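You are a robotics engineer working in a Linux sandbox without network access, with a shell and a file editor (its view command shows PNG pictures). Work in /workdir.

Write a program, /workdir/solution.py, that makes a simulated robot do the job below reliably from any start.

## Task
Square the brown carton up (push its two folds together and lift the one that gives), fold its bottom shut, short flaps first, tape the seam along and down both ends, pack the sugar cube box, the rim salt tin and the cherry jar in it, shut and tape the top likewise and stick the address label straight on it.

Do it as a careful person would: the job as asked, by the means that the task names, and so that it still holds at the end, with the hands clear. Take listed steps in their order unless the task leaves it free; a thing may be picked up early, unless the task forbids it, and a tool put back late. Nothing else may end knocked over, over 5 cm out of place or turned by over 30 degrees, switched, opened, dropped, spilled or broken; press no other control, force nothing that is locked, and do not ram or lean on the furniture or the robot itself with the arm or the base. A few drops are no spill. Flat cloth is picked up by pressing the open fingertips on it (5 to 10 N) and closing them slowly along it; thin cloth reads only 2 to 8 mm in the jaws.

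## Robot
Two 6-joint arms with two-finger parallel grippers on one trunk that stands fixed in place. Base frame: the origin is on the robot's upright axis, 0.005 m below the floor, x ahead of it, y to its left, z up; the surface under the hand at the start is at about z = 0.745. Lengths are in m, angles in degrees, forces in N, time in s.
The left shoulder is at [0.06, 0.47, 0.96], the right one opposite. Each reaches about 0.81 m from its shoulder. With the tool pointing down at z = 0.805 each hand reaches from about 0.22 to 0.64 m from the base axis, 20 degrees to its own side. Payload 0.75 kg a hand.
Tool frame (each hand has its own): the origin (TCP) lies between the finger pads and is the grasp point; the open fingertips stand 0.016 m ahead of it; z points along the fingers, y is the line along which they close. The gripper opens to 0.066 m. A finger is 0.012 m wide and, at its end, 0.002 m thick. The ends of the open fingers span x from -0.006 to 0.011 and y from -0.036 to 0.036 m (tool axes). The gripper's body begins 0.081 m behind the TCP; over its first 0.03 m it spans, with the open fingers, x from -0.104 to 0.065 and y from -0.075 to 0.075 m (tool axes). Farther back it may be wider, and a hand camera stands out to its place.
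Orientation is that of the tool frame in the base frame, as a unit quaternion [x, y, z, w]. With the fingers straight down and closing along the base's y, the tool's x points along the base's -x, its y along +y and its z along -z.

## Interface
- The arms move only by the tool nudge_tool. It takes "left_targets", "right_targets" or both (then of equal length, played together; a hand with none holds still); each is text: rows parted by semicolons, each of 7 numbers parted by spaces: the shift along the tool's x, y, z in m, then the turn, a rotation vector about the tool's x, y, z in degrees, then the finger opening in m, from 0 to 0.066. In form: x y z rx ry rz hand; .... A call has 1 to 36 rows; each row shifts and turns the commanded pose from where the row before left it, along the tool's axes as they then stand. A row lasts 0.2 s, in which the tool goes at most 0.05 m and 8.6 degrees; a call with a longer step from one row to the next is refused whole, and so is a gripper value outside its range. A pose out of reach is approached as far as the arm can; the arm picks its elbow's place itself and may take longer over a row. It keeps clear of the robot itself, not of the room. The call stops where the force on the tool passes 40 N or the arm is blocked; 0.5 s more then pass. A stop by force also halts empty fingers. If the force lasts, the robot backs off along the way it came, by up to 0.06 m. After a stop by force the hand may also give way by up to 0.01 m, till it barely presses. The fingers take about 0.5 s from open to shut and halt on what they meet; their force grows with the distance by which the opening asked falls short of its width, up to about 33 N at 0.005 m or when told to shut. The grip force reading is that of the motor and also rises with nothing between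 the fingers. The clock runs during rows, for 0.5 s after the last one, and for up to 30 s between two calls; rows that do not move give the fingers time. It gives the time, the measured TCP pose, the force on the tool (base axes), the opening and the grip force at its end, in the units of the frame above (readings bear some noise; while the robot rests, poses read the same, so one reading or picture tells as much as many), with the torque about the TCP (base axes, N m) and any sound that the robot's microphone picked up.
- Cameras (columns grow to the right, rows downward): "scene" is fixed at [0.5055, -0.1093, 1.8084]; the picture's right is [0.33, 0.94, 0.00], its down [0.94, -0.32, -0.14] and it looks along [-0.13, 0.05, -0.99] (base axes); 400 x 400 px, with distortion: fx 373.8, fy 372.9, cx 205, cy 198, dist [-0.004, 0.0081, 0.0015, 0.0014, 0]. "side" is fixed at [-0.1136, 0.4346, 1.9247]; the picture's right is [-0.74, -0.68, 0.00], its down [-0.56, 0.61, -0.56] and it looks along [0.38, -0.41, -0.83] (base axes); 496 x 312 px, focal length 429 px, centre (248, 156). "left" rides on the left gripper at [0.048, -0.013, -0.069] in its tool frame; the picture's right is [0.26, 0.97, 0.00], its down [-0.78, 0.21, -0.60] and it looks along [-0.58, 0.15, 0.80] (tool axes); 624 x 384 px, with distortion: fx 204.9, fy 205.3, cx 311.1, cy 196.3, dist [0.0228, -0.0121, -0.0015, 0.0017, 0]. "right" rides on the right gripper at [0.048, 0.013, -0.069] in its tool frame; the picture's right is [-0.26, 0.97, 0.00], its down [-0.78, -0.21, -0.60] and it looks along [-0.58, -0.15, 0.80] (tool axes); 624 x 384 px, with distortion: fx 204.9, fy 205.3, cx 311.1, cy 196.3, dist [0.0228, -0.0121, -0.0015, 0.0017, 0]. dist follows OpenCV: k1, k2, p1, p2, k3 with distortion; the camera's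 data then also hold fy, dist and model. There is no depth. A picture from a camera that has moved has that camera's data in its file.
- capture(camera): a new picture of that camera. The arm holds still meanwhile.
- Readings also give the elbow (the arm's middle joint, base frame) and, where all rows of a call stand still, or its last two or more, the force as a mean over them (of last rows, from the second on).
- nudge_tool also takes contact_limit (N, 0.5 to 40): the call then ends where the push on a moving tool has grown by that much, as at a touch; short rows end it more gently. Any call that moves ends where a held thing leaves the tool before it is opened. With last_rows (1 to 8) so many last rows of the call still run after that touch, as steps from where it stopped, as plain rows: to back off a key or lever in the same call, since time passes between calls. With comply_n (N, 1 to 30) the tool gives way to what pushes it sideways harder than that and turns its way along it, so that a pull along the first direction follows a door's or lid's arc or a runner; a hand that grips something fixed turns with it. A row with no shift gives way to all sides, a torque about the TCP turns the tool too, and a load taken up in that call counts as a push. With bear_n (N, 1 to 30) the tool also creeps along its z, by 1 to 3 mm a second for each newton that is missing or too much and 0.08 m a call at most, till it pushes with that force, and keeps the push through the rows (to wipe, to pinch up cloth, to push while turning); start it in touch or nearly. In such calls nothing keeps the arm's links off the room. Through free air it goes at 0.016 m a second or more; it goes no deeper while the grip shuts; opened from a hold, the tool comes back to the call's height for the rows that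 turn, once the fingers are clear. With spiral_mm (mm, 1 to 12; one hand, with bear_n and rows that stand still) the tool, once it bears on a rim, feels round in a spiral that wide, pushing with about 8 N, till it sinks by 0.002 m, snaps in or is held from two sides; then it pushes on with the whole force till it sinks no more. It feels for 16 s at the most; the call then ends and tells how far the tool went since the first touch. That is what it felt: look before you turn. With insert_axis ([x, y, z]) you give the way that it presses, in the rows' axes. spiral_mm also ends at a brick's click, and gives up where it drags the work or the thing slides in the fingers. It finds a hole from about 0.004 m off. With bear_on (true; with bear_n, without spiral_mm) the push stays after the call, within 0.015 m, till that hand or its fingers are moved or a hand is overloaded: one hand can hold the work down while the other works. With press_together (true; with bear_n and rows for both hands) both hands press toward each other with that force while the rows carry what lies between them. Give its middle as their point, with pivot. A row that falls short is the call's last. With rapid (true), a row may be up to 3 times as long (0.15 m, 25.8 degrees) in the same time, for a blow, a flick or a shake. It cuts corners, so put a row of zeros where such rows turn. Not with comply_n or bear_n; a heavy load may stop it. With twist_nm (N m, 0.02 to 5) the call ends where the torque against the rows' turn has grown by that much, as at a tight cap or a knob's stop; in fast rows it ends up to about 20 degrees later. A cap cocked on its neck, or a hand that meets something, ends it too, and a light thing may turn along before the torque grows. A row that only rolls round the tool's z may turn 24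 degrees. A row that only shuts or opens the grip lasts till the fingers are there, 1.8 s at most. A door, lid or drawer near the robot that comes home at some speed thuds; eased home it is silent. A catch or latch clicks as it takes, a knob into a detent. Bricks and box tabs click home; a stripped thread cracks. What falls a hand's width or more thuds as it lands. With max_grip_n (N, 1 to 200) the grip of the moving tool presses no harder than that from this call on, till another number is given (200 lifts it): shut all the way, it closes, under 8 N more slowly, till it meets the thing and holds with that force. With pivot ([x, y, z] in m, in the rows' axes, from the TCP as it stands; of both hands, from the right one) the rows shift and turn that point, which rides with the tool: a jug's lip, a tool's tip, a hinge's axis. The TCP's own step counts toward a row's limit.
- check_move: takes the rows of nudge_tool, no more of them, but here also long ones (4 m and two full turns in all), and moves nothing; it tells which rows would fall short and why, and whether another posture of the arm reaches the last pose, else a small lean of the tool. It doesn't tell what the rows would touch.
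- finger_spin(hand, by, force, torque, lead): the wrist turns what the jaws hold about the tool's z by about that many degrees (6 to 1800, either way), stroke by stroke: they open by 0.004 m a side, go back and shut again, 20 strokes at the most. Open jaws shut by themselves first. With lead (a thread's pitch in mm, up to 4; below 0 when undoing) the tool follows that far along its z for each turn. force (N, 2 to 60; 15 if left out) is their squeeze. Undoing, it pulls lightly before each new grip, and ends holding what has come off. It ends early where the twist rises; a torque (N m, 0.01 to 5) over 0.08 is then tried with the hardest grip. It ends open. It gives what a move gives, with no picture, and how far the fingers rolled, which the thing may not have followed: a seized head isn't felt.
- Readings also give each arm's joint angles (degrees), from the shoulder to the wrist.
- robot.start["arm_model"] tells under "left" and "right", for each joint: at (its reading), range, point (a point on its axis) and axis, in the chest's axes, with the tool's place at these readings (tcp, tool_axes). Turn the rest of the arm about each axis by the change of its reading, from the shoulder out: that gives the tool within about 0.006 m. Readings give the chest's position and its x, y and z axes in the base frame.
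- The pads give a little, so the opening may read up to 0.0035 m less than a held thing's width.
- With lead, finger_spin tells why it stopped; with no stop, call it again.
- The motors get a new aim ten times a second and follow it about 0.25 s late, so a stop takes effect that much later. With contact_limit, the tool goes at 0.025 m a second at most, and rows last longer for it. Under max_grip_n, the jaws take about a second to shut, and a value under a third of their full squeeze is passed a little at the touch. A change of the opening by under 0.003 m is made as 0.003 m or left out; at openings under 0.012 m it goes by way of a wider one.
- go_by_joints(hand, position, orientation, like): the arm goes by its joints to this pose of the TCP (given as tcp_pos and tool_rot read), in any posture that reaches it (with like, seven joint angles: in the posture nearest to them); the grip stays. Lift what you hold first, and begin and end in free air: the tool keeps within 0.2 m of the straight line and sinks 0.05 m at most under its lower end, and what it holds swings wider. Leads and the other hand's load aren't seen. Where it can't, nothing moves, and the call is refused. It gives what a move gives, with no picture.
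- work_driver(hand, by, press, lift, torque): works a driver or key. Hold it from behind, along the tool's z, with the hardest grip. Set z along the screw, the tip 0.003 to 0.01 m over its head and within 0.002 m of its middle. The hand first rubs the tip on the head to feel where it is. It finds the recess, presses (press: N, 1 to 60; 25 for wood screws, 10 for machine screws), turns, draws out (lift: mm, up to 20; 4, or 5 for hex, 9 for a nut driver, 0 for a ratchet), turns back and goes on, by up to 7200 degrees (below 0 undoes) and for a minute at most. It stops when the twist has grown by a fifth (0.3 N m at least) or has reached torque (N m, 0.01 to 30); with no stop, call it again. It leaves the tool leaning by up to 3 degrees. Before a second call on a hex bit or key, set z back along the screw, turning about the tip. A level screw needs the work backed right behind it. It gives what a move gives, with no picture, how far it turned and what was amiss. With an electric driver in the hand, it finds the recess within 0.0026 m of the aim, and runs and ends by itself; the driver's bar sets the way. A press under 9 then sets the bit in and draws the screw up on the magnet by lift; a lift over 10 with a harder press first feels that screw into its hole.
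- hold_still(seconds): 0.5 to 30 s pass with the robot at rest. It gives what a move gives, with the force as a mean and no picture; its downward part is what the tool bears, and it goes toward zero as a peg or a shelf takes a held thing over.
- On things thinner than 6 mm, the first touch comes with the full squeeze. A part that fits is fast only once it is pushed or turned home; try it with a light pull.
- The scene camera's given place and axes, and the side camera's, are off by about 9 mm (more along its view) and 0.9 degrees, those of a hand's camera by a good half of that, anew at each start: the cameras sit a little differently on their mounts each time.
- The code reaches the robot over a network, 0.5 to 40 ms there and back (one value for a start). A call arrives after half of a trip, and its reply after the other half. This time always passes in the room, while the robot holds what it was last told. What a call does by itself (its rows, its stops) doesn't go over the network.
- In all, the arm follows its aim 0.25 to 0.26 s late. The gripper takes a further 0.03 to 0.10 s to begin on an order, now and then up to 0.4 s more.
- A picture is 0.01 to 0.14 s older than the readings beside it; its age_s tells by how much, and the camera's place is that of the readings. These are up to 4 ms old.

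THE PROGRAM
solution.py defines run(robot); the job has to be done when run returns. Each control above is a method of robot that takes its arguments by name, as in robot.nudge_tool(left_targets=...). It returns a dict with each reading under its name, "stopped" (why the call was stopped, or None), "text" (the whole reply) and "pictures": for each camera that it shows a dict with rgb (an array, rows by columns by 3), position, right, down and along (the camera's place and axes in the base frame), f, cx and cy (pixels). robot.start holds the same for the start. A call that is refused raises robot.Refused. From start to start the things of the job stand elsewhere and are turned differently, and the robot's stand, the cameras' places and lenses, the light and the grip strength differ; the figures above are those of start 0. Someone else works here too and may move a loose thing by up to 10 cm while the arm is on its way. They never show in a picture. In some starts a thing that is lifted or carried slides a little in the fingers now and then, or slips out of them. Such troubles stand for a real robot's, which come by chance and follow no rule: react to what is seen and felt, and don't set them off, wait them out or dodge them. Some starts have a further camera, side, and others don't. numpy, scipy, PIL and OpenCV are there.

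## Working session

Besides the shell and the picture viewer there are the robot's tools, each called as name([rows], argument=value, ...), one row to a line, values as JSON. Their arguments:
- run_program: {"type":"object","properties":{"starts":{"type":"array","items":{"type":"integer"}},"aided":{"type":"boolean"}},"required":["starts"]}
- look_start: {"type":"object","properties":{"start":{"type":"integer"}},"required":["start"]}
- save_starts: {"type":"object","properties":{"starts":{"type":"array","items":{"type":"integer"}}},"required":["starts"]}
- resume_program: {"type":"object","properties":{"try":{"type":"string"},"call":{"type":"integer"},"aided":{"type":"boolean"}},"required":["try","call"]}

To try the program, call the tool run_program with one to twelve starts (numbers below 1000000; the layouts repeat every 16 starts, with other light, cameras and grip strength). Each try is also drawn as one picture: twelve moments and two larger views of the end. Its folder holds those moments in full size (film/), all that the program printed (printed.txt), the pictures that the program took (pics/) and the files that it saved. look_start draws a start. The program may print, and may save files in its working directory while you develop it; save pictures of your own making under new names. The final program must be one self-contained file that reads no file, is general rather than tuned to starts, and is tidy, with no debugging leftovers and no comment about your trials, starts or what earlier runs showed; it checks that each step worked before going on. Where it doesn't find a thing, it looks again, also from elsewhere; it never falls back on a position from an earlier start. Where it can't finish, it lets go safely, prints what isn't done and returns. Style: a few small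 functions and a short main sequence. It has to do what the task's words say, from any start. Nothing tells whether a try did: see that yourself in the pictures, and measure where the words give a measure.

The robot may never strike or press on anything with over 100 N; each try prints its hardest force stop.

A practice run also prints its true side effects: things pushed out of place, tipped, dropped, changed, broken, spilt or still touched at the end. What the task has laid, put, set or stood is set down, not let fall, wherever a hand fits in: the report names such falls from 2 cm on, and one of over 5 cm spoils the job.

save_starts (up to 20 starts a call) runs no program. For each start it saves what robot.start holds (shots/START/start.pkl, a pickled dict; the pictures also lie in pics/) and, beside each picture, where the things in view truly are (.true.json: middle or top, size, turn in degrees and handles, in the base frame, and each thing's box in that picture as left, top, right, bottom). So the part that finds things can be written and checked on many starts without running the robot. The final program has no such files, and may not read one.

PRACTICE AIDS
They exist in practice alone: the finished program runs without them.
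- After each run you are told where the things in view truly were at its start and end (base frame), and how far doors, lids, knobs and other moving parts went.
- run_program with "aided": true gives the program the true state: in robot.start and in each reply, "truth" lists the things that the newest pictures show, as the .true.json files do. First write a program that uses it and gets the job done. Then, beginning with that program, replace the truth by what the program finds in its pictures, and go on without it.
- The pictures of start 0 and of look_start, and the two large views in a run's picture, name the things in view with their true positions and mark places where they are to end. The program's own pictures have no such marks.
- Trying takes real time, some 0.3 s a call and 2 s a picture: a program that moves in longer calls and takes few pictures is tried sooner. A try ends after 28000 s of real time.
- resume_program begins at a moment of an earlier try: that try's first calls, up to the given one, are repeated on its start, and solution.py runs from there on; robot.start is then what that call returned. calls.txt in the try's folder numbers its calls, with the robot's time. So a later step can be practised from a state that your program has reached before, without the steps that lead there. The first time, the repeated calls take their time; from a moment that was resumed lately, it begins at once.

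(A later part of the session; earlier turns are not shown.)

```bash
cd /workdir; cat src/45_flaps.py src/50_tape.py
```

```text
# ---------------------------------------------------------------- folding the flaps

def on_flap(inward, angle, reach, along, gap):
    """A point a gap outside the flap that folds along `inward`, when that is folded by an angle."""
    cos, sin = np.cos(np.radians(angle)), np.sin(np.radians(angle))
    hinge = -inward * (0.122, 0.087, 0) + Z * (0.056 if inward[1] else 0.0515) + along * np.abs(np.cross(Z, inward))
    return hinge + reach * (sin * inward + cos * Z) + gap * (sin * Z - cos * inward)


def crease_short_flaps(rig, frame, fold, roll):
    """Folds both short flaps in by an angle and lets them spring back. With a roll, the right hand pushes with a pad."""
    left, right = rig.arms
    left.grip, right.grip = OPEN, 0.05 if roll else 0.0
    stages = [(0, 0.022), *((angle, 0) for angle in (*range(0, fold, 10), fold, fold, *range(fold, fold // 3, -12)))]

    def right_tips(angle, gap):
        side = 0.002 if roll else np.interp(angle, (0, 90), (0.012, 0.003))
        return tips(on_flap(-X, angle, np.interp(angle, (0, 60), (0.068, 0.061)), 0, gap + side), 0, 90, roll)

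    routes = {left: [frame @ tips(on_flap(X, angle, 0.064, 0, gap + 0.003), 0, np.interp(angle, (0, 30, 70), (3, 21, 55))) for angle, gap in stages],
              right: [frame @ shift(-right.grip / 2) @ right_tips(*stage) for stage in stages]}
    rig.enter(routes)
    rig.move({arm: route[:fold // 10 + 3] for arm, route in routes.items()}, step=0.008)
    peek(rig, "crease", *rig.arms)
    rig.move({arm: route[fold // 10 + 3:] for arm, route in routes.items()}, step=0.008)
    rig.move({left: [shift(z=0.01) @ left.aim @ shift(z=-0.06)], right: [shift(z=0.07) @ right.aim]}, step=0.02)


def fold_long_flaps(rig, frame):
    """Folds the long flaps over the short ones, which the right hand holds down meanwhile. The left hand stays on them."""
    left, right = rig.arms
    height = frame[2, 3] + 0.19
    pinch = [frame @ shift(x, 0.087, 0.056) @ turn(X, angle) @ tips([0, 0, 0.06], 0, 12)
             for x, angle in ((-0.17, 0), *((-0.09, angle) for angle in range(0, 71, 10)))]
    wedge = [frame @ shift(0.065, y, z) @ turn(X, 30) @ tips([0, 0, 0], 0, 51, -90) @ shift(y=0.019)
             for y, z in ((0.027, 0.19), (0.027, 0.047), (0.013, 0.097), (0.013, 0.19))]
    front = [frame @ tips(on_flap(Y, angle, np.interp(angle, (40, 70), (0.071, 0.062)), np.interp(angle, (70, 80), (-0.07, 0.05)), gap),
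                          90, np.interp(angle, (0, 60, 80, 90), (45, 60, 60, 80)))
             for angle, gap in ((0, 0.04), *((angle, 0.002) for angle in range(0, 91, 10)))]
    back = [frame @ tips(on_flap(-Y, angle, 0.065, -0.048, gap), -28, 40) @ shift(y=-0.034)
            for angle, gap in ((25, 0.03), *((angle, 0.004) for angle in range(30, 91, 10)))]
    left.grip, right.grip = 0.05, 0.036
    rig.enter({left: pinch}, height - 0.09)
    rig.move({left: pinch[1:2]})
    rig.jaws(left, 0)
    rig.holds(left, 0.0005, 0.008, "flap")
    peek(rig, "pinch %.4f" % left.width, left)
    rig.enter({right: wedge}, height)
    rig.move({right: [between(*wedge[:2], 0.85)]})
    peek(rig, "wedge", right)
    rig.move({right: wedge[1:2]})
    peek(rig, "wedge", right)
    rig.move({left: pinch[1:6]}, step=0.008, degrees=4)
    peek(rig, "roll", left)
    rig.move({right: wedge[2:]})
    peek(rig, "out", left)
    rig.move({left: pinch[6:]}, step=0.008, degrees=4)
    right.grip = 0.03
    rig.enter({right: front}, height)
    rig.move({right: front})
    peek(rig, "front", left, right)
    rig.jaws(left, 0.02)
    rig.move({left: [left.aim @ shift(z=-0.07)]})
    left.grip = OPEN
    rig.enter({left: back}, height)
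    rig.move({left: back})
    rig.bear(left, 8)
    rig.rise(right)


def bring_carton(cell, yaws, work):
    """Slides the carton to the handiest place at one of these angles with room for some work on it, unless it has that."""
    carton = cell.carton

    def ways(end):
        return [(carton, end, dip, aslant) for dip, aslant in ((9, 45), (35, 45), (9, 25), (30, 25), (45, 30))]

    def work_on_the_carton(rig, end):
        rig.fill(apply(end, carton.points))
        work(rig, carton.at(end))
        rig.also(slide, ways(end))

    for least in (0.005, 0.001, -0.002, -0.004, -0.004):
        if min(yaws) - 6 < yaw_of(carton.pose) < max(yaws) + 6 and possible(cell, work, [(carton,)], cell.besides(carton), least):
            return carton
        end, = make_room(cell, work_on_the_carton, zip(work_places(carton, yaws)))
        if np.any(np.greater(apart(carton.pose, end), (0.004, 2))):
            perform(cell, slide, ways(end), cell.besides(carton))
            carton.pose = end
            cell.locate(carton)
    raise Failed("the carton does not slide")


def creasings(carton):
    """The options for each pass over the short flaps. An untaped carton gets a gentle one first."""
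    passes = ((30, (90, -90)), (110, [0]))[SHUT in carton.ends:]
    return [[(carton.frame, fold, roll) for roll in rolls] for fold, rolls in passes]


def room_to_crease(rig, carton):
    for options in creasings(carton):
        rig.also(crease_short_flaps, options)


def crease(cell):
    """Folds the short flaps at the carton's upper end."""
    for i in range(len(creasings(cell.carton))):
        carton = bring_carton(cell, ACROSS, room_to_crease)
        perform(cell, crease_short_flaps, creasings(carton)[i], cell.besides(carton))
        cell.locate(carton)


def place_for_taping(cell):
    def close(rig, carton):
        fold_long_flaps(rig, carton.frame)
        for droop in (21, 0):
            hold_gun(rig.right, inverse(GUN_GRASP) @ turn(Y, droop, GUN_PADS))
            run_tape(rig, carton.frame, 106, 15)

    bring_carton(cell, ASLANT, close)


def shut(cell):
    """Folds the long flaps down; the left hand stays on them."""
    carton = cell.carton
    fold_long_flaps(cell, carton.frame)
    cell.locate(Carton(carton.pose, 0, carton.ends[0], SHUT), arms=[cell.right])


def tape(cell):
    carton, gun = cell.carton, cell.things["gun"]
    free(cell, gun, take_gun, lambda moved: [(moved,)])
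    take_gun(cell, gun)
    perform(cell, run_tape, itertools.product([carton.frame], (118, 106), (0, 15, 30)), cell.besides(carton, gun))
    cell.put_back(cell.right)
    cell.locate(carton)
    require(cell.shows(TAPED), "the tape is not on the seam")


# ---------------------------------------------------------------- the tape gun

GUN_GRASP = tips([-0.034, -0.019, 0.0186], 0, 56, 180)
GUN_PADS, GUN_HUB = (-0.033, 0, 0.022), ring(0.038, 0.053, 0.036, 0.008, 100)
GUN_BALLS = np.array([(0.01, 0, 0.029, 0), (-0.14, -0.019, 0.029, 0.018), (-0.1, -0.019, 0.029, 0.018), (0.11, -0.025, 0.029, 0.028),
                      (0.14, -0.051, 0.012, 0.013), (0.14, -0.051, 0.046, 0.013),
                      *((*point, 0.031) for point in ring(0.027, 0.029, 0.033, 0.008, 6))])
TAPED = [(line(-0.11, 0.11, 0, SHUT), line(-0.11, 0.11, y, SHUT), WARM, 0.25) for y in (-0.05, 0.05)]
ROLLER, ON_WALL, ON_TOP = shift(0.14, -0.051, 0.029), LONG + 0.0125, SHUT + 0.012


def shove_gun(rig, gun, end, roll):
    """Slides the tape gun over the table by its handle."""
    right, grasp = rig.right, tips([-0.052, -0.019, 0.018], 0, 90, roll)
    rig.stand(apply(end, [(0.033, 0.008, 0), (-0.06, 0, 0)]))
    right.grip = 0.05
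    rig.enter({right: [shift(z=0.15) @ gun.pose @ grasp, gun.pose @ grasp, end @ grasp]})
    rig.confirm(right, gun)
    rig.move({right: [gun.pose @ shift(z=0.05) @ grasp, gun.pose @ grasp]})
    rig.jaws(right, 0)
    rig.holds(right, 0.015, 0.028, gun.name)
    rig.move({right: [between(gun.pose, end, share) @ grasp for share in (0.5, 1)]}, step=0.008, degrees=2)
    rig.jaws(right, 0.05)
    rig.move({right: [shift(z=0.15) @ end @ grasp]}, step=0.02)


def hold_gun(arm, seat):
    """Notes that a hand holds the tape gun at a pose in the tool's frame."""
    arm.held, arm.load = seat, (0.42, np.c_[apply(seat, GUN_BALLS[:, :3]), GUN_BALLS[:, 3]])


def check_gun(rig):
    """Measures how the tape gun has slid and swung in the fingers, by the outline of its roll's red hub."""
    right = rig.right
    rig.holds(right, 0.015, 0.028, "tape gun")
    for view in rig.look(right):
        view.figure = np.clip((view.tone - view.camera.card) @ RED / 0.5, 0, 1.1)
        fits = []
        for rough in (-10, 0, 10, 20):
            def seat(numbers):
                return inverse(GUN_GRASP) @ shift(*numbers[:3]) @ turn(Y, rough + numbers[3], GUN_PADS)

            numbers, hits = fit_edges([view], lambda trial: apply(right.pose @ seat(trial), GUN_HUB),
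                                      np.array([0.01, 0.004, 0.01, 10]), (36, 24, 14, 8, 5, 4))
            fits.append((hits, seat(numbers * (1, 0, 1, 1))))
        hits, seat = max(fits, key=lambda fit: fit[0])
        require(hits > 20, "the tape gun has slipped in the fingers")
        hold_gun(right, seat)
        gun_true(rig, "hits %d" % hits)


def take_gun(rig, gun):
    """Lifts the tape gun by its handle, close to the roll."""
    right = rig.right
    right.grip = 0.045
    rig.enter({right: [gun.pose @ shift(-0.03, 0, 0.15) @ GUN_GRASP, gun.pose @ GUN_GRASP]})
    rig.confirm(right, gun)
    rig.move({right: [gun.pose @ shift(z=0.07) @ GUN_GRASP, gun.pose @ GUN_GRASP]})
    rig.jaws(right, 0)
    rig.holds(right, 0.015, 0.028, gun.name)
    right.taken = right.aim
    hold_gun(right, inverse(GUN_GRASP))
    rig.move({right: [gun.pose @ shift(z=0.09) @ GUN_GRASP]}, step=0.008)
    check_gun(rig)


def return_gun(cell):
    gun = cell.things["gun"]
    if np.any(np.greater(apart(gun.pose, cell.gun_home), (0.025, 12))):
        perform(cell, remove, removals(gun, cell.gun_home), cell.besides(gun))
        gun.pose = cell.gun_home
        cell.confirm(cell.right, gun)


def roller_at(frame, seat, x, z, angle, push_x=0.0, push_z=0.0):
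    """The hand's pose that has the gun's roller at (x, z) of the carton with its handle at an angle from the way it goes,
    allowing for how the grip gives under the roller's push."""
    handle = -heading(0, angle)
    roller = shift(x, 0, z)
    roller[:3, :3] = np.column_stack([-handle, np.cross(Y, handle), -Y])
    hand, push = roller @ inverse(seat @ ROLLER), np.array([push_x, 0, push_z])
    pads = apply(hand, (0, 0, 0.012))
    return frame @ shift(*0.002 * push) @ turn(hand[:3, 0], 20 * np.cross(roller[:3, 3] - pads, push) @ hand[:3, 0], pads) @ hand


def run_tape(rig, frame, angle, aside):
    """Rolls tape up the far end wall, along the seam and down the near one, and cuts it, while the left hand holds the carton."""
    left, right = rig.arms
    low = max(0.015, ROBOT_BASE[1][2] - 0.031 - frame[2, 3])
    onto = [(0.16, 0.12, 100), (0.155, 0.012, angle), (ON_WALL, 0.012, angle)]
    up = [(ON_WALL, 0.012, angle, -4.5), (ON_WALL, 0.048, angle, -4.5), (ON_WALL, ON_TOP, angle - 8, -3),
          (0.095, ON_TOP, 84, 0, -6), (0.06, ON_TOP, 80, 0, -6)]
    along = [(-0.122, ON_TOP, 80, 0, -6), (-0.122, ON_TOP, 78), (-0.13, ON_TOP, 45), (-0.141, 0.064, 25), (-0.142, 0.04, 22),
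             (-ON_WALL, 0.04, 22, 4.5), (-ON_WALL, low, 22, 4.5)]
    cut = [(-0.142, low, 40), (-0.15, 0, 65), (-0.165, -0.015, 75)]

    def route(stages):
        return [roller_at(frame, right.held, *stage) for stage in stages]

    rig.enter({right: route(onto + up + along + cut)})
    check_gun(rig)
    rig.move({right: route(onto)})
    rig.leave(0.1 * (right.goal[2] - PUSHING_ELBOW))
    rig.bear(left, 18)
    rig.move({right: route(up)}, step=0.005, degrees=2.5)
    peek(rig, "far", left, right)
    gun_true(rig)
    rig.bear(left, 0)
    left.grip, beside = 0.0, frame @ tips([-0.03, 0.066, 0.06], -35, 32, -30)
    rig.move({left: [shift(z=0.025) @ left.aim, shift(z=0.02) @ beside, beside]})
    rig.bear(left, 22)
    rig.move({right: route(along)}, step=0.005, degrees=2.5)
    peek(rig, "near", left, right)
    gun_true(rig)
    away = frame @ shift(*-0.075 * heading(-aside)) @ inverse(frame) @ route(cut)[-1]
    rig.move({right: [*route(cut), away]}, step=0.006, degrees=3)
    rig.move({right: [shift(z=0.06) @ away, *route([(-0.17, 0.11, 75), (0.05, 0.12, 80)])]}, step=0.015)
    rig.bear(left, 0)
    rig.move({left: [shift(z=0.03) @ beside @ shift(z=-0.03)]})
    peek(rig, "cut")
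```

```bash
cd /workdir; cat src/60_pack.py src/70_label.py
```

```text
# ---------------------------------------------------------------- the goods

SLOTS = {"sugar": (0.001, [(0, 76), (180, 76)]), "tin": (-0.081, [(0, 115), (180, 53)]), "jar": (0.082, [(180, 115), (0, 53)])}


def grasp_of(good, yaw, dip):
    return tips((0, 0, good.boxes[0, 1, 2] / 2 - 0.007), yaw, dip)


def bearings(good):
    """The directions from which a good fits between the fingers."""
    return (0, 180) if len(good.yaws) > 1 else range(0, 360, 30)


def reach_good(rig, side, good, yaw, dip, route, opening=OPEN):
    """Looks at a good from close by, and goes on to the first pose of a route."""
    arm = rig.arms[side]
    arm.grip = OPEN
    rig.park(rig.arms[1 - side])
    rig.enter({arm: [good.pose @ tips(0.12 * Z - 0.04 * heading(yaw), yaw, min(dip, 90)), *route]})
    rig.confirm(arm, good)
    arm.grip = opening
    rig.move({arm: [route[0] @ shift(z=-0.055), route[0]]})


def drag_good(rig, side, good, yaw, dip, end):
    """Slides a good over the table under the fingertips."""
    arm, (reach, _, height) = rig.arms[side], good.boxes[0, 1]
    poses = [between(good.pose, end, share) for share in np.linspace(0, 1, 5)]
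    rig.fill(np.vstack([apply(pose, good.points) for pose in poses[1:]]))
    route = [pose @ tips(height * Z, yaw, dip) for pose in poses]
    reach_good(rig, side, good, yaw, dip, route, 2 * reach - 0.03)
    rig.bear(arm, 6)
    rig.move({arm: route}, step=0.007, degrees=3)
    rig.bear(arm, 0)
    good_true(rig, "dragged", good, end)
    rig.move({arm: [shift(z=0.07) @ arm.aim]}, step=0.015)


def move_good(rig, side, good, yaw, dip, end, height):
    """Picks a good up, carries it at some height and sets it down."""
    arm, grasp, (length, width, _) = rig.arms[side], grasp_of(good, yaw, dip), 2 * good.boxes[0, 1]
    rig.stand([end[:3, 3]])

    def route():
        inward = 0.2 * (height - 0.085) * unit((arm.shoulder - good.pose[:3, 3]) * (1, 1, 0))
        return [pose @ grasp for pose in (shift(z=0.085) @ good.pose, shift(*inward + height * Z) @ good.pose, shift(z=height) @ end, end)]

    reach_good(rig, side, good, yaw, dip, [good.pose @ grasp, *route()])
    rig.jaws(arm, width - 0.014, 14)
    arm.taken = arm.aim
    arm.load = 0.1, np.c_[apply(inverse(grasp), grid(np.array([0, -0.5, 0.5]) * (length - width), [0], [0.025])), [0.02] * 3]
    for pose in route():
        rig.holds(arm, width - 0.008, width + 0.006, good.name)
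        rig.move({arm: [pose]}, step=0.012, degrees=4)
    good_true(rig, "down", good, end)
    arm.load = NO_LOAD
    rig.jaws(arm, width + 0.01)
    rig.move({arm: [shift(z=height) @ arm.aim]}, step=0.015)
    good_true(rig, "left", good, end)


def remove(rig, motion, *option):
    motion(rig, *option)


def removals(thing, end):
    """The motions, each with its option, that might take a loose thing to another place on the table."""
    if thing.name == "tape gun":
        return [(shove_gun, thing, end, roll) for roll in (0, 180)]
    turns, end = ((0, 180), alike(end, thing.pose)) if len(thing.yaws) > 1 else ((0, -40, 40), end)
    lifts = [(move_good, side, thing, yaw, dip, end @ turn(Z, by), 0.085)
             for dip, yaw, side, by in itertools.product((90, 75, 62), bearings(thing), (0, 1), turns)]
    return lifts + [(drag_good, side, thing, yaw + 90, dip, end) for dip, yaw, side in itertools.product((90, 83), bearings(thing), (0, 1))]


def move_away(cell, thing, near, check, least=-0.004):
    """Moves a loose thing to the place nearest to a pose at which it passes a rehearsed check."""
    def move_it_away(rig, end):
        rig.fill(apply(end, thing.points))
        rig.stand([end[:3, 3]])
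        check(rig, thing.at(end))
        rig.also(remove, removals(thing, end))

    ends = around(near, span(0.21, 0.03), span(0.09, 0.03), (0, -30, 30)[:len(thing.yaws)])
    end, = choose(cell, move_it_away, zip(ends), cell.besides(thing), least)
    perform(cell, remove, removals(thing, end), cell.besides(thing))
    thing.pose = end


def free(cell, thing, motion, options):
    """Slides a loose thing to where a motion can take it, unless it can as it lies."""
    if not possible(cell, motion, options(thing), cell.besides(thing), 0.003):
        move_away(cell, thing, thing.pose, lambda rig, moved: rig.also(motion, options(moved)))


def make_room(cell, motion, options):
    """Chooses an option for a motion of the carton. If all are cramped, loose things are moved out of the way."""
    options, loose = list(options), [cell.things[name] for name in ("gun", *SLOTS) if name in cell.things]
    option = possible(cell, motion, options, cell.besides(cell.carton), 0.003)
    if not option:
        option = choose(cell, motion, options, cell.besides(cell.carton, *loose))
        least = min(0.005, rehearse(cell, motion, [option], [])[1] - 0.002)
        for thing in loose:
            if not possible(cell, motion, [option], [thing], least):
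                move_away(cell, thing, thing.pose, lambda rig, moved: rehearse(cell, motion, [option], [moved.grown()], least))
    return option


def pack(cell, name, least):
    """Puts a good in its place on the carton's floor."""
    carton, good, (x, leanings) = cell.carton, cell.things[name], SLOTS[name]
    walls = Thing("walls", None, [np.sort(np.array(box) * (side, side, 1), 0) for side in (-1, 1) for box in (
        [(0.122, -WIDE, 0), (LONG, WIDE, 0.196)], [(-LONG, 0.087, 0), (LONG, WIDE, 0.2)])], None).at(carton.pose)
    things = [*cell.besides(good, carton), walls]

    def ways(good):
        return [(side, good, yaw, dip, carton.pose @ place(x, 0, 0.009, facing - yaw), 0.23)
                for (facing, dip), side, yaw in itertools.product(leanings, (1, 0), bearings(good))]

    if not possible(cell, move_good, ways(good), things, least):
        handy = place(0.3, 0.03, good.pose[2, 3], 90 * (len(good.yaws) > 1))
        move_away(cell, good, handy, lambda rig, moved: rig.also(move_good, ways(moved), things), least)
    perform(cell, move_good, ways(good), things)
    del cell.things[name]
    cell.locate(carton)


def pack_all(cell):
    """Packs the goods in turn. One that cannot be got at waits for the others; then the carton is slid aside, then the good itself."""
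    def lifts(good):
        return itertools.product((0, 1), [good], bearings(good), (90, 75), [good.pose], [0.085])

    def stand_aside(rig, carton):
        require(carton.pose[1, 3] < -0.235, "the carton is near the goods")

    for i, least in enumerate((0.004, 0.004, 0.004, 0.001, -0.004)):
        for name in [name for name in SLOTS if name in cell.things]:
            with contextlib.suppress(Cramped):
                if i == 2:
                    bring_carton(cell, ACROSS, stand_aside)
                if i > 2:
                    free(cell, cell.things[name], move_good, lifts)
                pack(cell, name, least)
    require(SLOTS.keys().isdisjoint(cell.things), "there is no room to take a good")


# ---------------------------------------------------------------- the label

LABEL = shift(-0.01, 0.04, SHUT)
LABELLED = [(*border(-0.067, 0.047, 0.002, 0.078, SHUT, 0.006), -WARM, 0.2)] * 2


def stick_label(rig, feeder, carton, roll):
    """Peels the label off its feeder with the left hand, and dabs it down on the carton with the right."""
    left, right = rig.arms
    pinch, spot = tips([-0.04, 0, 0.073], 0, 20, roll), carton.frame @ LABEL
    lay = [spot @ tips([x, 0, z], 0, 20, roll) for x, z in ((-0.02, 0.1), (-0.02, 0.055), (-0.034, 0.03), (-0.039, 0.012))]

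    def dab(x):
        press = spot @ tips([x, 0, 0], 180, 80)
        rig.move({right: [shift(z=0.015) @ right.aim, shift(z=0.015) @ press, press]}, step=0.008)
        rig.bear(right, 8)
        rig.bear(right, 0)

    left.grip, right.grip = OPEN, 0.04
    rig.enter({left: [feeder.pose @ tips([-0.06, 0, 0.19], 0, 55, roll)]})
    rig.confirm(left, feeder)
    left.grip = 0.024
    approach = [feeder.pose @ shift(z=z) @ pinch @ shift(z=-back) for z, back in ((0.03, 0.05), (0, 0.04), (0, 0))]
    rig.enter({left: approach + lay}, feeder.pose[2, 3] + 0.24)
    for pose in approach[1:]:
        rig.move({left: [pose]}, step=0.008)
        rig.avoid(left, carton)
    rig.jaws(left, 0)
    rig.move({left: [feeder.pose @ shift(x, 0, z) @ pinch for x, z in ((0, 0.015), (-0.02, 0.03), (-0.03, 0.08), (-0.03, 0.14))]}, step=0.006)
    rig.enter({right: [spot @ tips([x, 0, z], 180, 80) for x, z in ((0.09, 0.06), (0.047, 0), (-0.05, 0))]})
    rig.move({left: lay[:1]}, step=0.02)
    rig.move({left: lay[1:]}, step=0.006)
    for x in (0.047, 0.033, 0.019):
        dab(x)
    rig.jaws(left, 0.012)
    rig.move({left: [spot @ tips([x, 0, z], 0, 20, roll) for x, z in ((-0.08, 0.014), (-0.16, 0.05))]}, step=0.007)
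    for x in (0.005, -0.009, -0.023, -0.037, -0.051):
        dab(x)
    rig.rise(left, right)


def label(cell):
    def ways(carton):
        return [(feeder, carton, roll) for roll in (90, -90)]

    def room_to_label(rig, carton):
        rig.also(stick_label, ways(carton), [thing for thing in rig.things if thing is not feeder])

    feeder = cell.things["feeder"]
    if not cell.shows(LABELLED):
        carton = bring_carton(cell, ASLANT, room_to_label)
        perform(cell, stick_label, ways(carton), cell.besides(feeder, carton))
        cell.locate(carton)
        require(cell.shows(LABELLED), "the label is not in its place")
```

```bash
cd /workdir; cat src/20_view.py src/25_eyes.py
```

```text
# ---------------------------------------------------------------- cameras

class Camera:
    """A camera, its seat (on the tool, or in the room if it has no arm) and the tone in which it shows card."""

    def __init__(self, name, start, arm=None):
        data = start["pictures"][name]
        self.name, self.arm, self.card = name, arm, None
        self.focal = np.array([data["f"], data.get("fy", data["f"])])
        self.centre = np.array([data["cx"], data["cy"]]) - 0.5
        self.dist = np.array(data.get("dist", np.zeros(5)), float)
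        self.seat = shift(*data["position"])
        self.seat[:3, :3] = Rotation.from_matrix(np.column_stack([data["right"], data["down"], data["along"]])).as_matrix()
        if arm:
            self.seat = inverse(arm.pose) @ self.seat

    def look(self, robot):
        return View(self, robot.capture(camera=self.name)["pictures"][self.name]["rgb"])


class View:
    """One picture, as logarithms of its colours, and the place it was taken from."""

    def __init__(self, camera, rgb):
        self.camera = camera
        self.tone = np.log(cv2.GaussianBlur(rgb.astype(np.float32), (0, 0), 0.8) + 6)
        self.reading = camera.arm and camera.arm.reading
        self.settle()

    def settle(self):
        """Places the view by what is now known about its camera and arm."""
        arm = self.camera.arm
        self.pose = arm.fk(self.reading + arm.offset) @ self.camera.seat if arm else self.camera.seat

    @cached_property
    def figure(self):
        """How much each pixel looks like what is sought: card, unless set otherwise. What looks like the robot stays unknown."""
        relative = self.tone - self.camera.card
        card = np.clip(1 + (relative[..., 0] - relative[..., 2]) / 0.36, -0.1, 1.1)
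        dark = ((relative[..., 0] < -0.55) & (card < 0.45)).astype(np.uint8)
        card[cv2.dilate(cv2.erode(dark, np.ones((5, 5))), np.ones((9, 9))) > 0] = np.nan
        return card

    def project(self, points):
        x, y, z = np.moveaxis((points - self.pose[:3, 3]) @ self.pose[:3, :3], -1, 0)
        x, y = np.where(z > 0.01, (x, y), 9) / np.maximum(z, 0.01)
        k1, k2, p1, p2, k3 = self.camera.dist
        r = np.minimum(x * x + y * y, 4)
        gain = 1 + r * (k1 + r * (k2 + r * k3)) + 2 * np.clip(p1 * y + p2 * x, -0.1, 0.1)
        return np.stack([x * gain + p2 * r, y * gain + p1 * r], -1) * self.camera.focal + self.camera.centre


def sample(image, pixels):
    """The image's values at any array of pixels; not a number outside it."""
    flat = np.clip(pixels, -9, 9999).astype(np.float32).reshape(-1, pixels.shape[-2], 2)
    values = cv2.remap(image, flat, None, cv2.INTER_LINEAR, borderValue=(np.nan,) * 4)
    return values.reshape(pixels.shape[:-1] + image.shape[2:])


def outline(view, corners):
    """Points along the silhouette of a convex body, as mixes of its corners, with their outward normals."""
    rays = corners - view.pose[:3, 3]
    ahead = unit(np.sum(rays / np.linalg.norm(rays, axis=1)[:, None], 0))
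    across = np.linalg.svd([ahead])[2][1:]
    ring = cv2.convexHull((rays @ across.T / np.maximum(rays @ ahead, 1e-3)[:, None]).astype(np.float32), returnPoints=False)[:, 0]
    single, mixes, steps = np.eye(len(corners)), [], []
    lengths = np.linalg.norm(corners[ring] - corners[np.roll(ring, 1)], axis=1)
    for a, b, count in zip(ring, np.roll(ring, 1), lengths // min(0.012, 0.9 * lengths.max())):
        for share in np.linspace(0.05, 0.95, int(count)):
            mixes.append(single[a] + share * (single[b] - single[a]))
            steps.append(0.001 * unit(corners[b] - corners[a]))
    points = np.array(mixes) @ corners
    pixels = view.project(points)
    normals = (view.project(points + steps) - pixels)[:, ::-1] * (1, -1)
    outward = pixels - view.project(0.99 * points + 0.01 * corners.mean(0))
    normals *= (np.sign(np.sum(normals * outward, 1)) / (np.linalg.norm(normals, axis=1) + 1e-9))[:, None]
    return np.array(mixes), pixels, normals


def figure_edges(view, corners, reach):
    """Where the figure ends in a picture, within `reach` pixels of the body's expected silhouette."""
    mixes, pixels, normals = outline(view, corners)
    steps = np.arange(-reach - 3, reach + 3.1, 0.5)
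    profiles = sample(view.figure, pixels[:, None] + normals[:, None] * steps[:, None])
    falls = np.nan_to_num(sliding_window_view(profiles, 13, axis=1) @ np.sign(np.arange(6, -7, -1)) / 6)
    best = np.argmax(falls - 0.15 * np.abs(steps[6:-6]) / max(reach, 10), 1)
    seen = falls.max(1) > 0.5
    return mixes[seen], (pixels + normals * steps[6:-6][best, None])[seen], normals[seen]


def fit_edges(views, body, spread, reaches, further=list):
    """Fits the numbers that `body` turns into corners to the figure's edges. Gives them, and how many edge points agree."""
    guess = np.zeros(len(spread))
    for reach in reaches:
        found = [figure_edges(view, body(guess * spread), reach) for view in views]

        def misses(trial):
            corners = body(trial * spread)
            return [np.sum((view.project(mixes @ corners) - pixels) * normals, 1)
                    for view, (mixes, pixels, normals) in zip(views, found)]

        def costs(trial):
            miss = np.hstack(misses(trial)) / max(0.7, reach / 6)
            return np.r_[np.sign(miss) * np.sqrt(np.log1p(miss ** 2)), trial, further()]

        guess = least_squares(costs, guess, max_nfev=8).x
    return guess * spread, np.sum(np.abs(np.hstack(misses(guess))) < 2)


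# ---------------------------------------------------------------- finding things by their looks

WARM, RED, GREEN, YELLOW, BRIGHT = np.array([[1, 0, -1], [1, -1, 0], [-1, 1, 0], [0, 1, -1], [0, 1, 0]], np.float32)
ROUND = [np.nan]


def ring(radius, z, x=0.0, y=0.0, count=16):
    angles = np.arange(count) * 2 * np.pi / count
    return np.c_[x + radius * np.cos(angles), y + radius * np.sin(angles), np.full(count, z)]


def arc(radius, z, degrees):
    return np.array([radius * heading(yaw) + z * Z for yaw in np.linspace(-degrees, degrees, 9)])


def line(x0, x1, y, z, count=8):
    return np.linspace((x0, y, z), (x1, y, z), count)


def border(x0, x1, y0, y1, z, gap):
    """Points just inside the sides of a level rectangle, and points just outside them."""
    xs, ys = np.linspace(x0, x1, 7)[1:-1], np.linspace(y0, y1, 7)[1:-1]
    return [np.array([(x, y, z) for x in xs for y in (y0 - out, y1 + out)] + [(x, y, z) for y in ys for x in (x0 - out, x1 + out)])
            for out in (-gap, gap)]


def likeness(views, marks, spots, floor):
    """How well the best views show a thing at each spot (x, y, yaw), from 0 to 1.

    A mark is two rows of points on the thing, the colour in which the first should exceed the second
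    (None: any), and by how much. The marks of a round thing turn to face each view."""
    scores = np.ones((len(views), len(spots)))
    for score, view in zip(scores, views):
        facing = np.arctan2(view.pose[1, 3] - spots[:, 1:2], view.pose[0, 3] - spots[:, :1])
        yaws = np.where(np.isnan(spots[:, 2:]), facing, np.radians(spots[:, 2:]))
        alive, cos, sin = np.arange(len(spots)), np.cos(yaws), np.sin(yaws)
        for inner, outer, colour, contrast in marks:
            x, y, z = np.r_[inner, outer].T
            for i in np.array_split(alive, 1 + len(alive) // 2000) if len(alive) else []:
                points = [spots[i, :1] + cos[i] * x - sin[i] * y, spots[i, 1:2] + sin[i] * x + cos[i] * y, floor + z + 0 * cos[i]]
                tones = sample(view.tone, view.project(np.stack(points, -1)))
                step = np.nan_to_num(tones[:, :len(inner)] - tones[:, len(inner):])
                step = np.abs(step).max(-1) if colour is None else step @ colour
                score[i] *= np.tanh(np.maximum(1.25 * step / contrast - 0.25, 0)).mean(1)
            alive = np.flatnonzero(score)
    return np.sort(scores ** (1 / len(marks)), 0)[-3:].mean(0)


def search(views, marks, floor, xs, ys, yaws):
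    """The pose at which a thing shows best in a region, and its likeness there. The first two marks guide the search."""
    spots = grid(xs, ys, yaws)
    scores = likeness(views, marks[:2], spots, floor)
    around = grid(*[(axis[1] - axis[0]) * np.array([-1, 0, 1]) if len(axis) > 1 else [0] for axis in (xs, ys, yaws)])
    for keep, scale in ((400, 0.33), (40, 0.33), (20, 0.2), (10, 0.12), (5, 0.07), (3, 0.04)):
        spots = (spots[np.argsort(scores)[-keep:], None] + scale * around).reshape(-1, 3)
        scores = likeness(views, marks, spots, floor)
    x, y, yaw = spots[np.argmax(scores)]
    return place(x, y, floor, np.nan_to_num(yaw)), scores.max()


# ---------------------------------------------------------------- the survey

SURVEY = [((0.37, 0.12, 1.1, -90, 90, -60), (0.42, -0.34, 1.11, -40, 50, 30)),
          ((0.3, 0.06, 1.03, -30, 80, -30), (0.43, -0.46, 1.0, 0, 100, 90)),
          ((0.26, 0.21, 1.02, -50, 90, -60), (0.28, -0.28, 0.99, 20, 90, 30)),
          ((0.27, 0.08, 1.03, -30, 30, 90), (0.31, -0.31, 1.0, 0, 60, -30)),
          ((0.39, 0.23, 1.09, -40, 100, 60), (0.41, -0.37, 0.99, -10, 30, -90)),
          ((0.26, 0.07, 0.96, -70, 80, 90), (0.44, -0.33, 1.06, 50, 100, -60)),
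          ((0.43, 0.02, 0.97, -70, 50, 60), (0.28, -0.44, 1.0, 90, 30, 90)),
          ((0.38, 0.23, 0.98, -70, 50, -30), (0.26, -0.53, 1.06, 20, 50, 0))]
FINGER_CORNERS = np.array([(0.0067, -0.0339, 0.016), (0.0067, 0.0339, 0.016)])


def finger_corners(views):
    """The pixels at which a hand's camera shows the far corners of its open fingertips."""
    view = views[0]
    brightest = np.exp(np.max([view.tone[..., 0] for view in views], 0))
    hand = view.pose @ inverse(view.camera.seat)
    corners = []
    for corner in FINGER_CORNERS:
        expected, beyond = view.project(apply(hand, [corner, corner * (1.07, 0.99, 1.06)]))
        pixels = (expected + grid(np.arange(-36, 37), np.arange(-36, 37))).astype(int)
        values = brightest[pixels[:, 1], pixels[:, 0]]
        dark = pixels[values < np.percentile(values, [1, 80]) @ (0.6, 0.4)]
        ahead = dark @ unit(beyond - expected)
        corners.append(dark[ahead > ahead.max() - 1].mean(0))
    return np.array(corners)


def calibrate(views, rough):
    """Learns the errors of all cameras and joints from the flat carton's outline. Gives its exact place."""
    albums = {view.camera: [other for other in views if other.camera is view.camera] for view in views}
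    inside = apply(rough, grid(np.linspace(-0.11, 0.11, 12), np.linspace(-0.25, 0.08, 16), [0]))
    for camera, album in albums.items():
        tones = np.vstack([sample(view.tone, view.project(inside)) for view in album])
        camera.card = np.median(tones[tones @ WARM > 0.38], 0)
    seats = {camera: camera.seat for camera in albums}
    fingers = {album[0]: finger_corners(album) for camera, album in albums.items() if camera.arm}

    def body(numbers):
        for camera, errors in zip(albums, numbers[4:].reshape(-1, 12)):
            camera.seat = seats[camera] @ twist(errors[:6])
            if camera.arm:
                camera.arm.offset = errors[6:]
        for view in views:
            view.settle()
        return apply(rough @ place(*numbers[:4]), FLAT)

    def finger_misses():
        return 3 * np.ravel([view.project(apply(view.pose @ inverse(view.camera.seat), FINGER_CORNERS)) - pixels
                             for view, pixels in fingers.items()])

    on_arm = (0.008, 0.008, 0.012, 0.012, 0.012, 0.012, 0.02, 0.012, 0.012, 0.06, 0.03, 0.03)
    fixed = (0.008, 0.008, 0.015, 0.02, 0.02, 0.02, 0, 0, 0, 0, 0, 0)
    spread = np.hstack([(0.1, 0.1, 0.005, 20)] + [on_arm if camera.arm else fixed for camera in albums])
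    numbers, _ = fit_edges(views, body, spread, (36, 24, 14, 8, 5, 4), finger_misses)
    body(numbers)
    return rough @ place(*numbers[:4])
```

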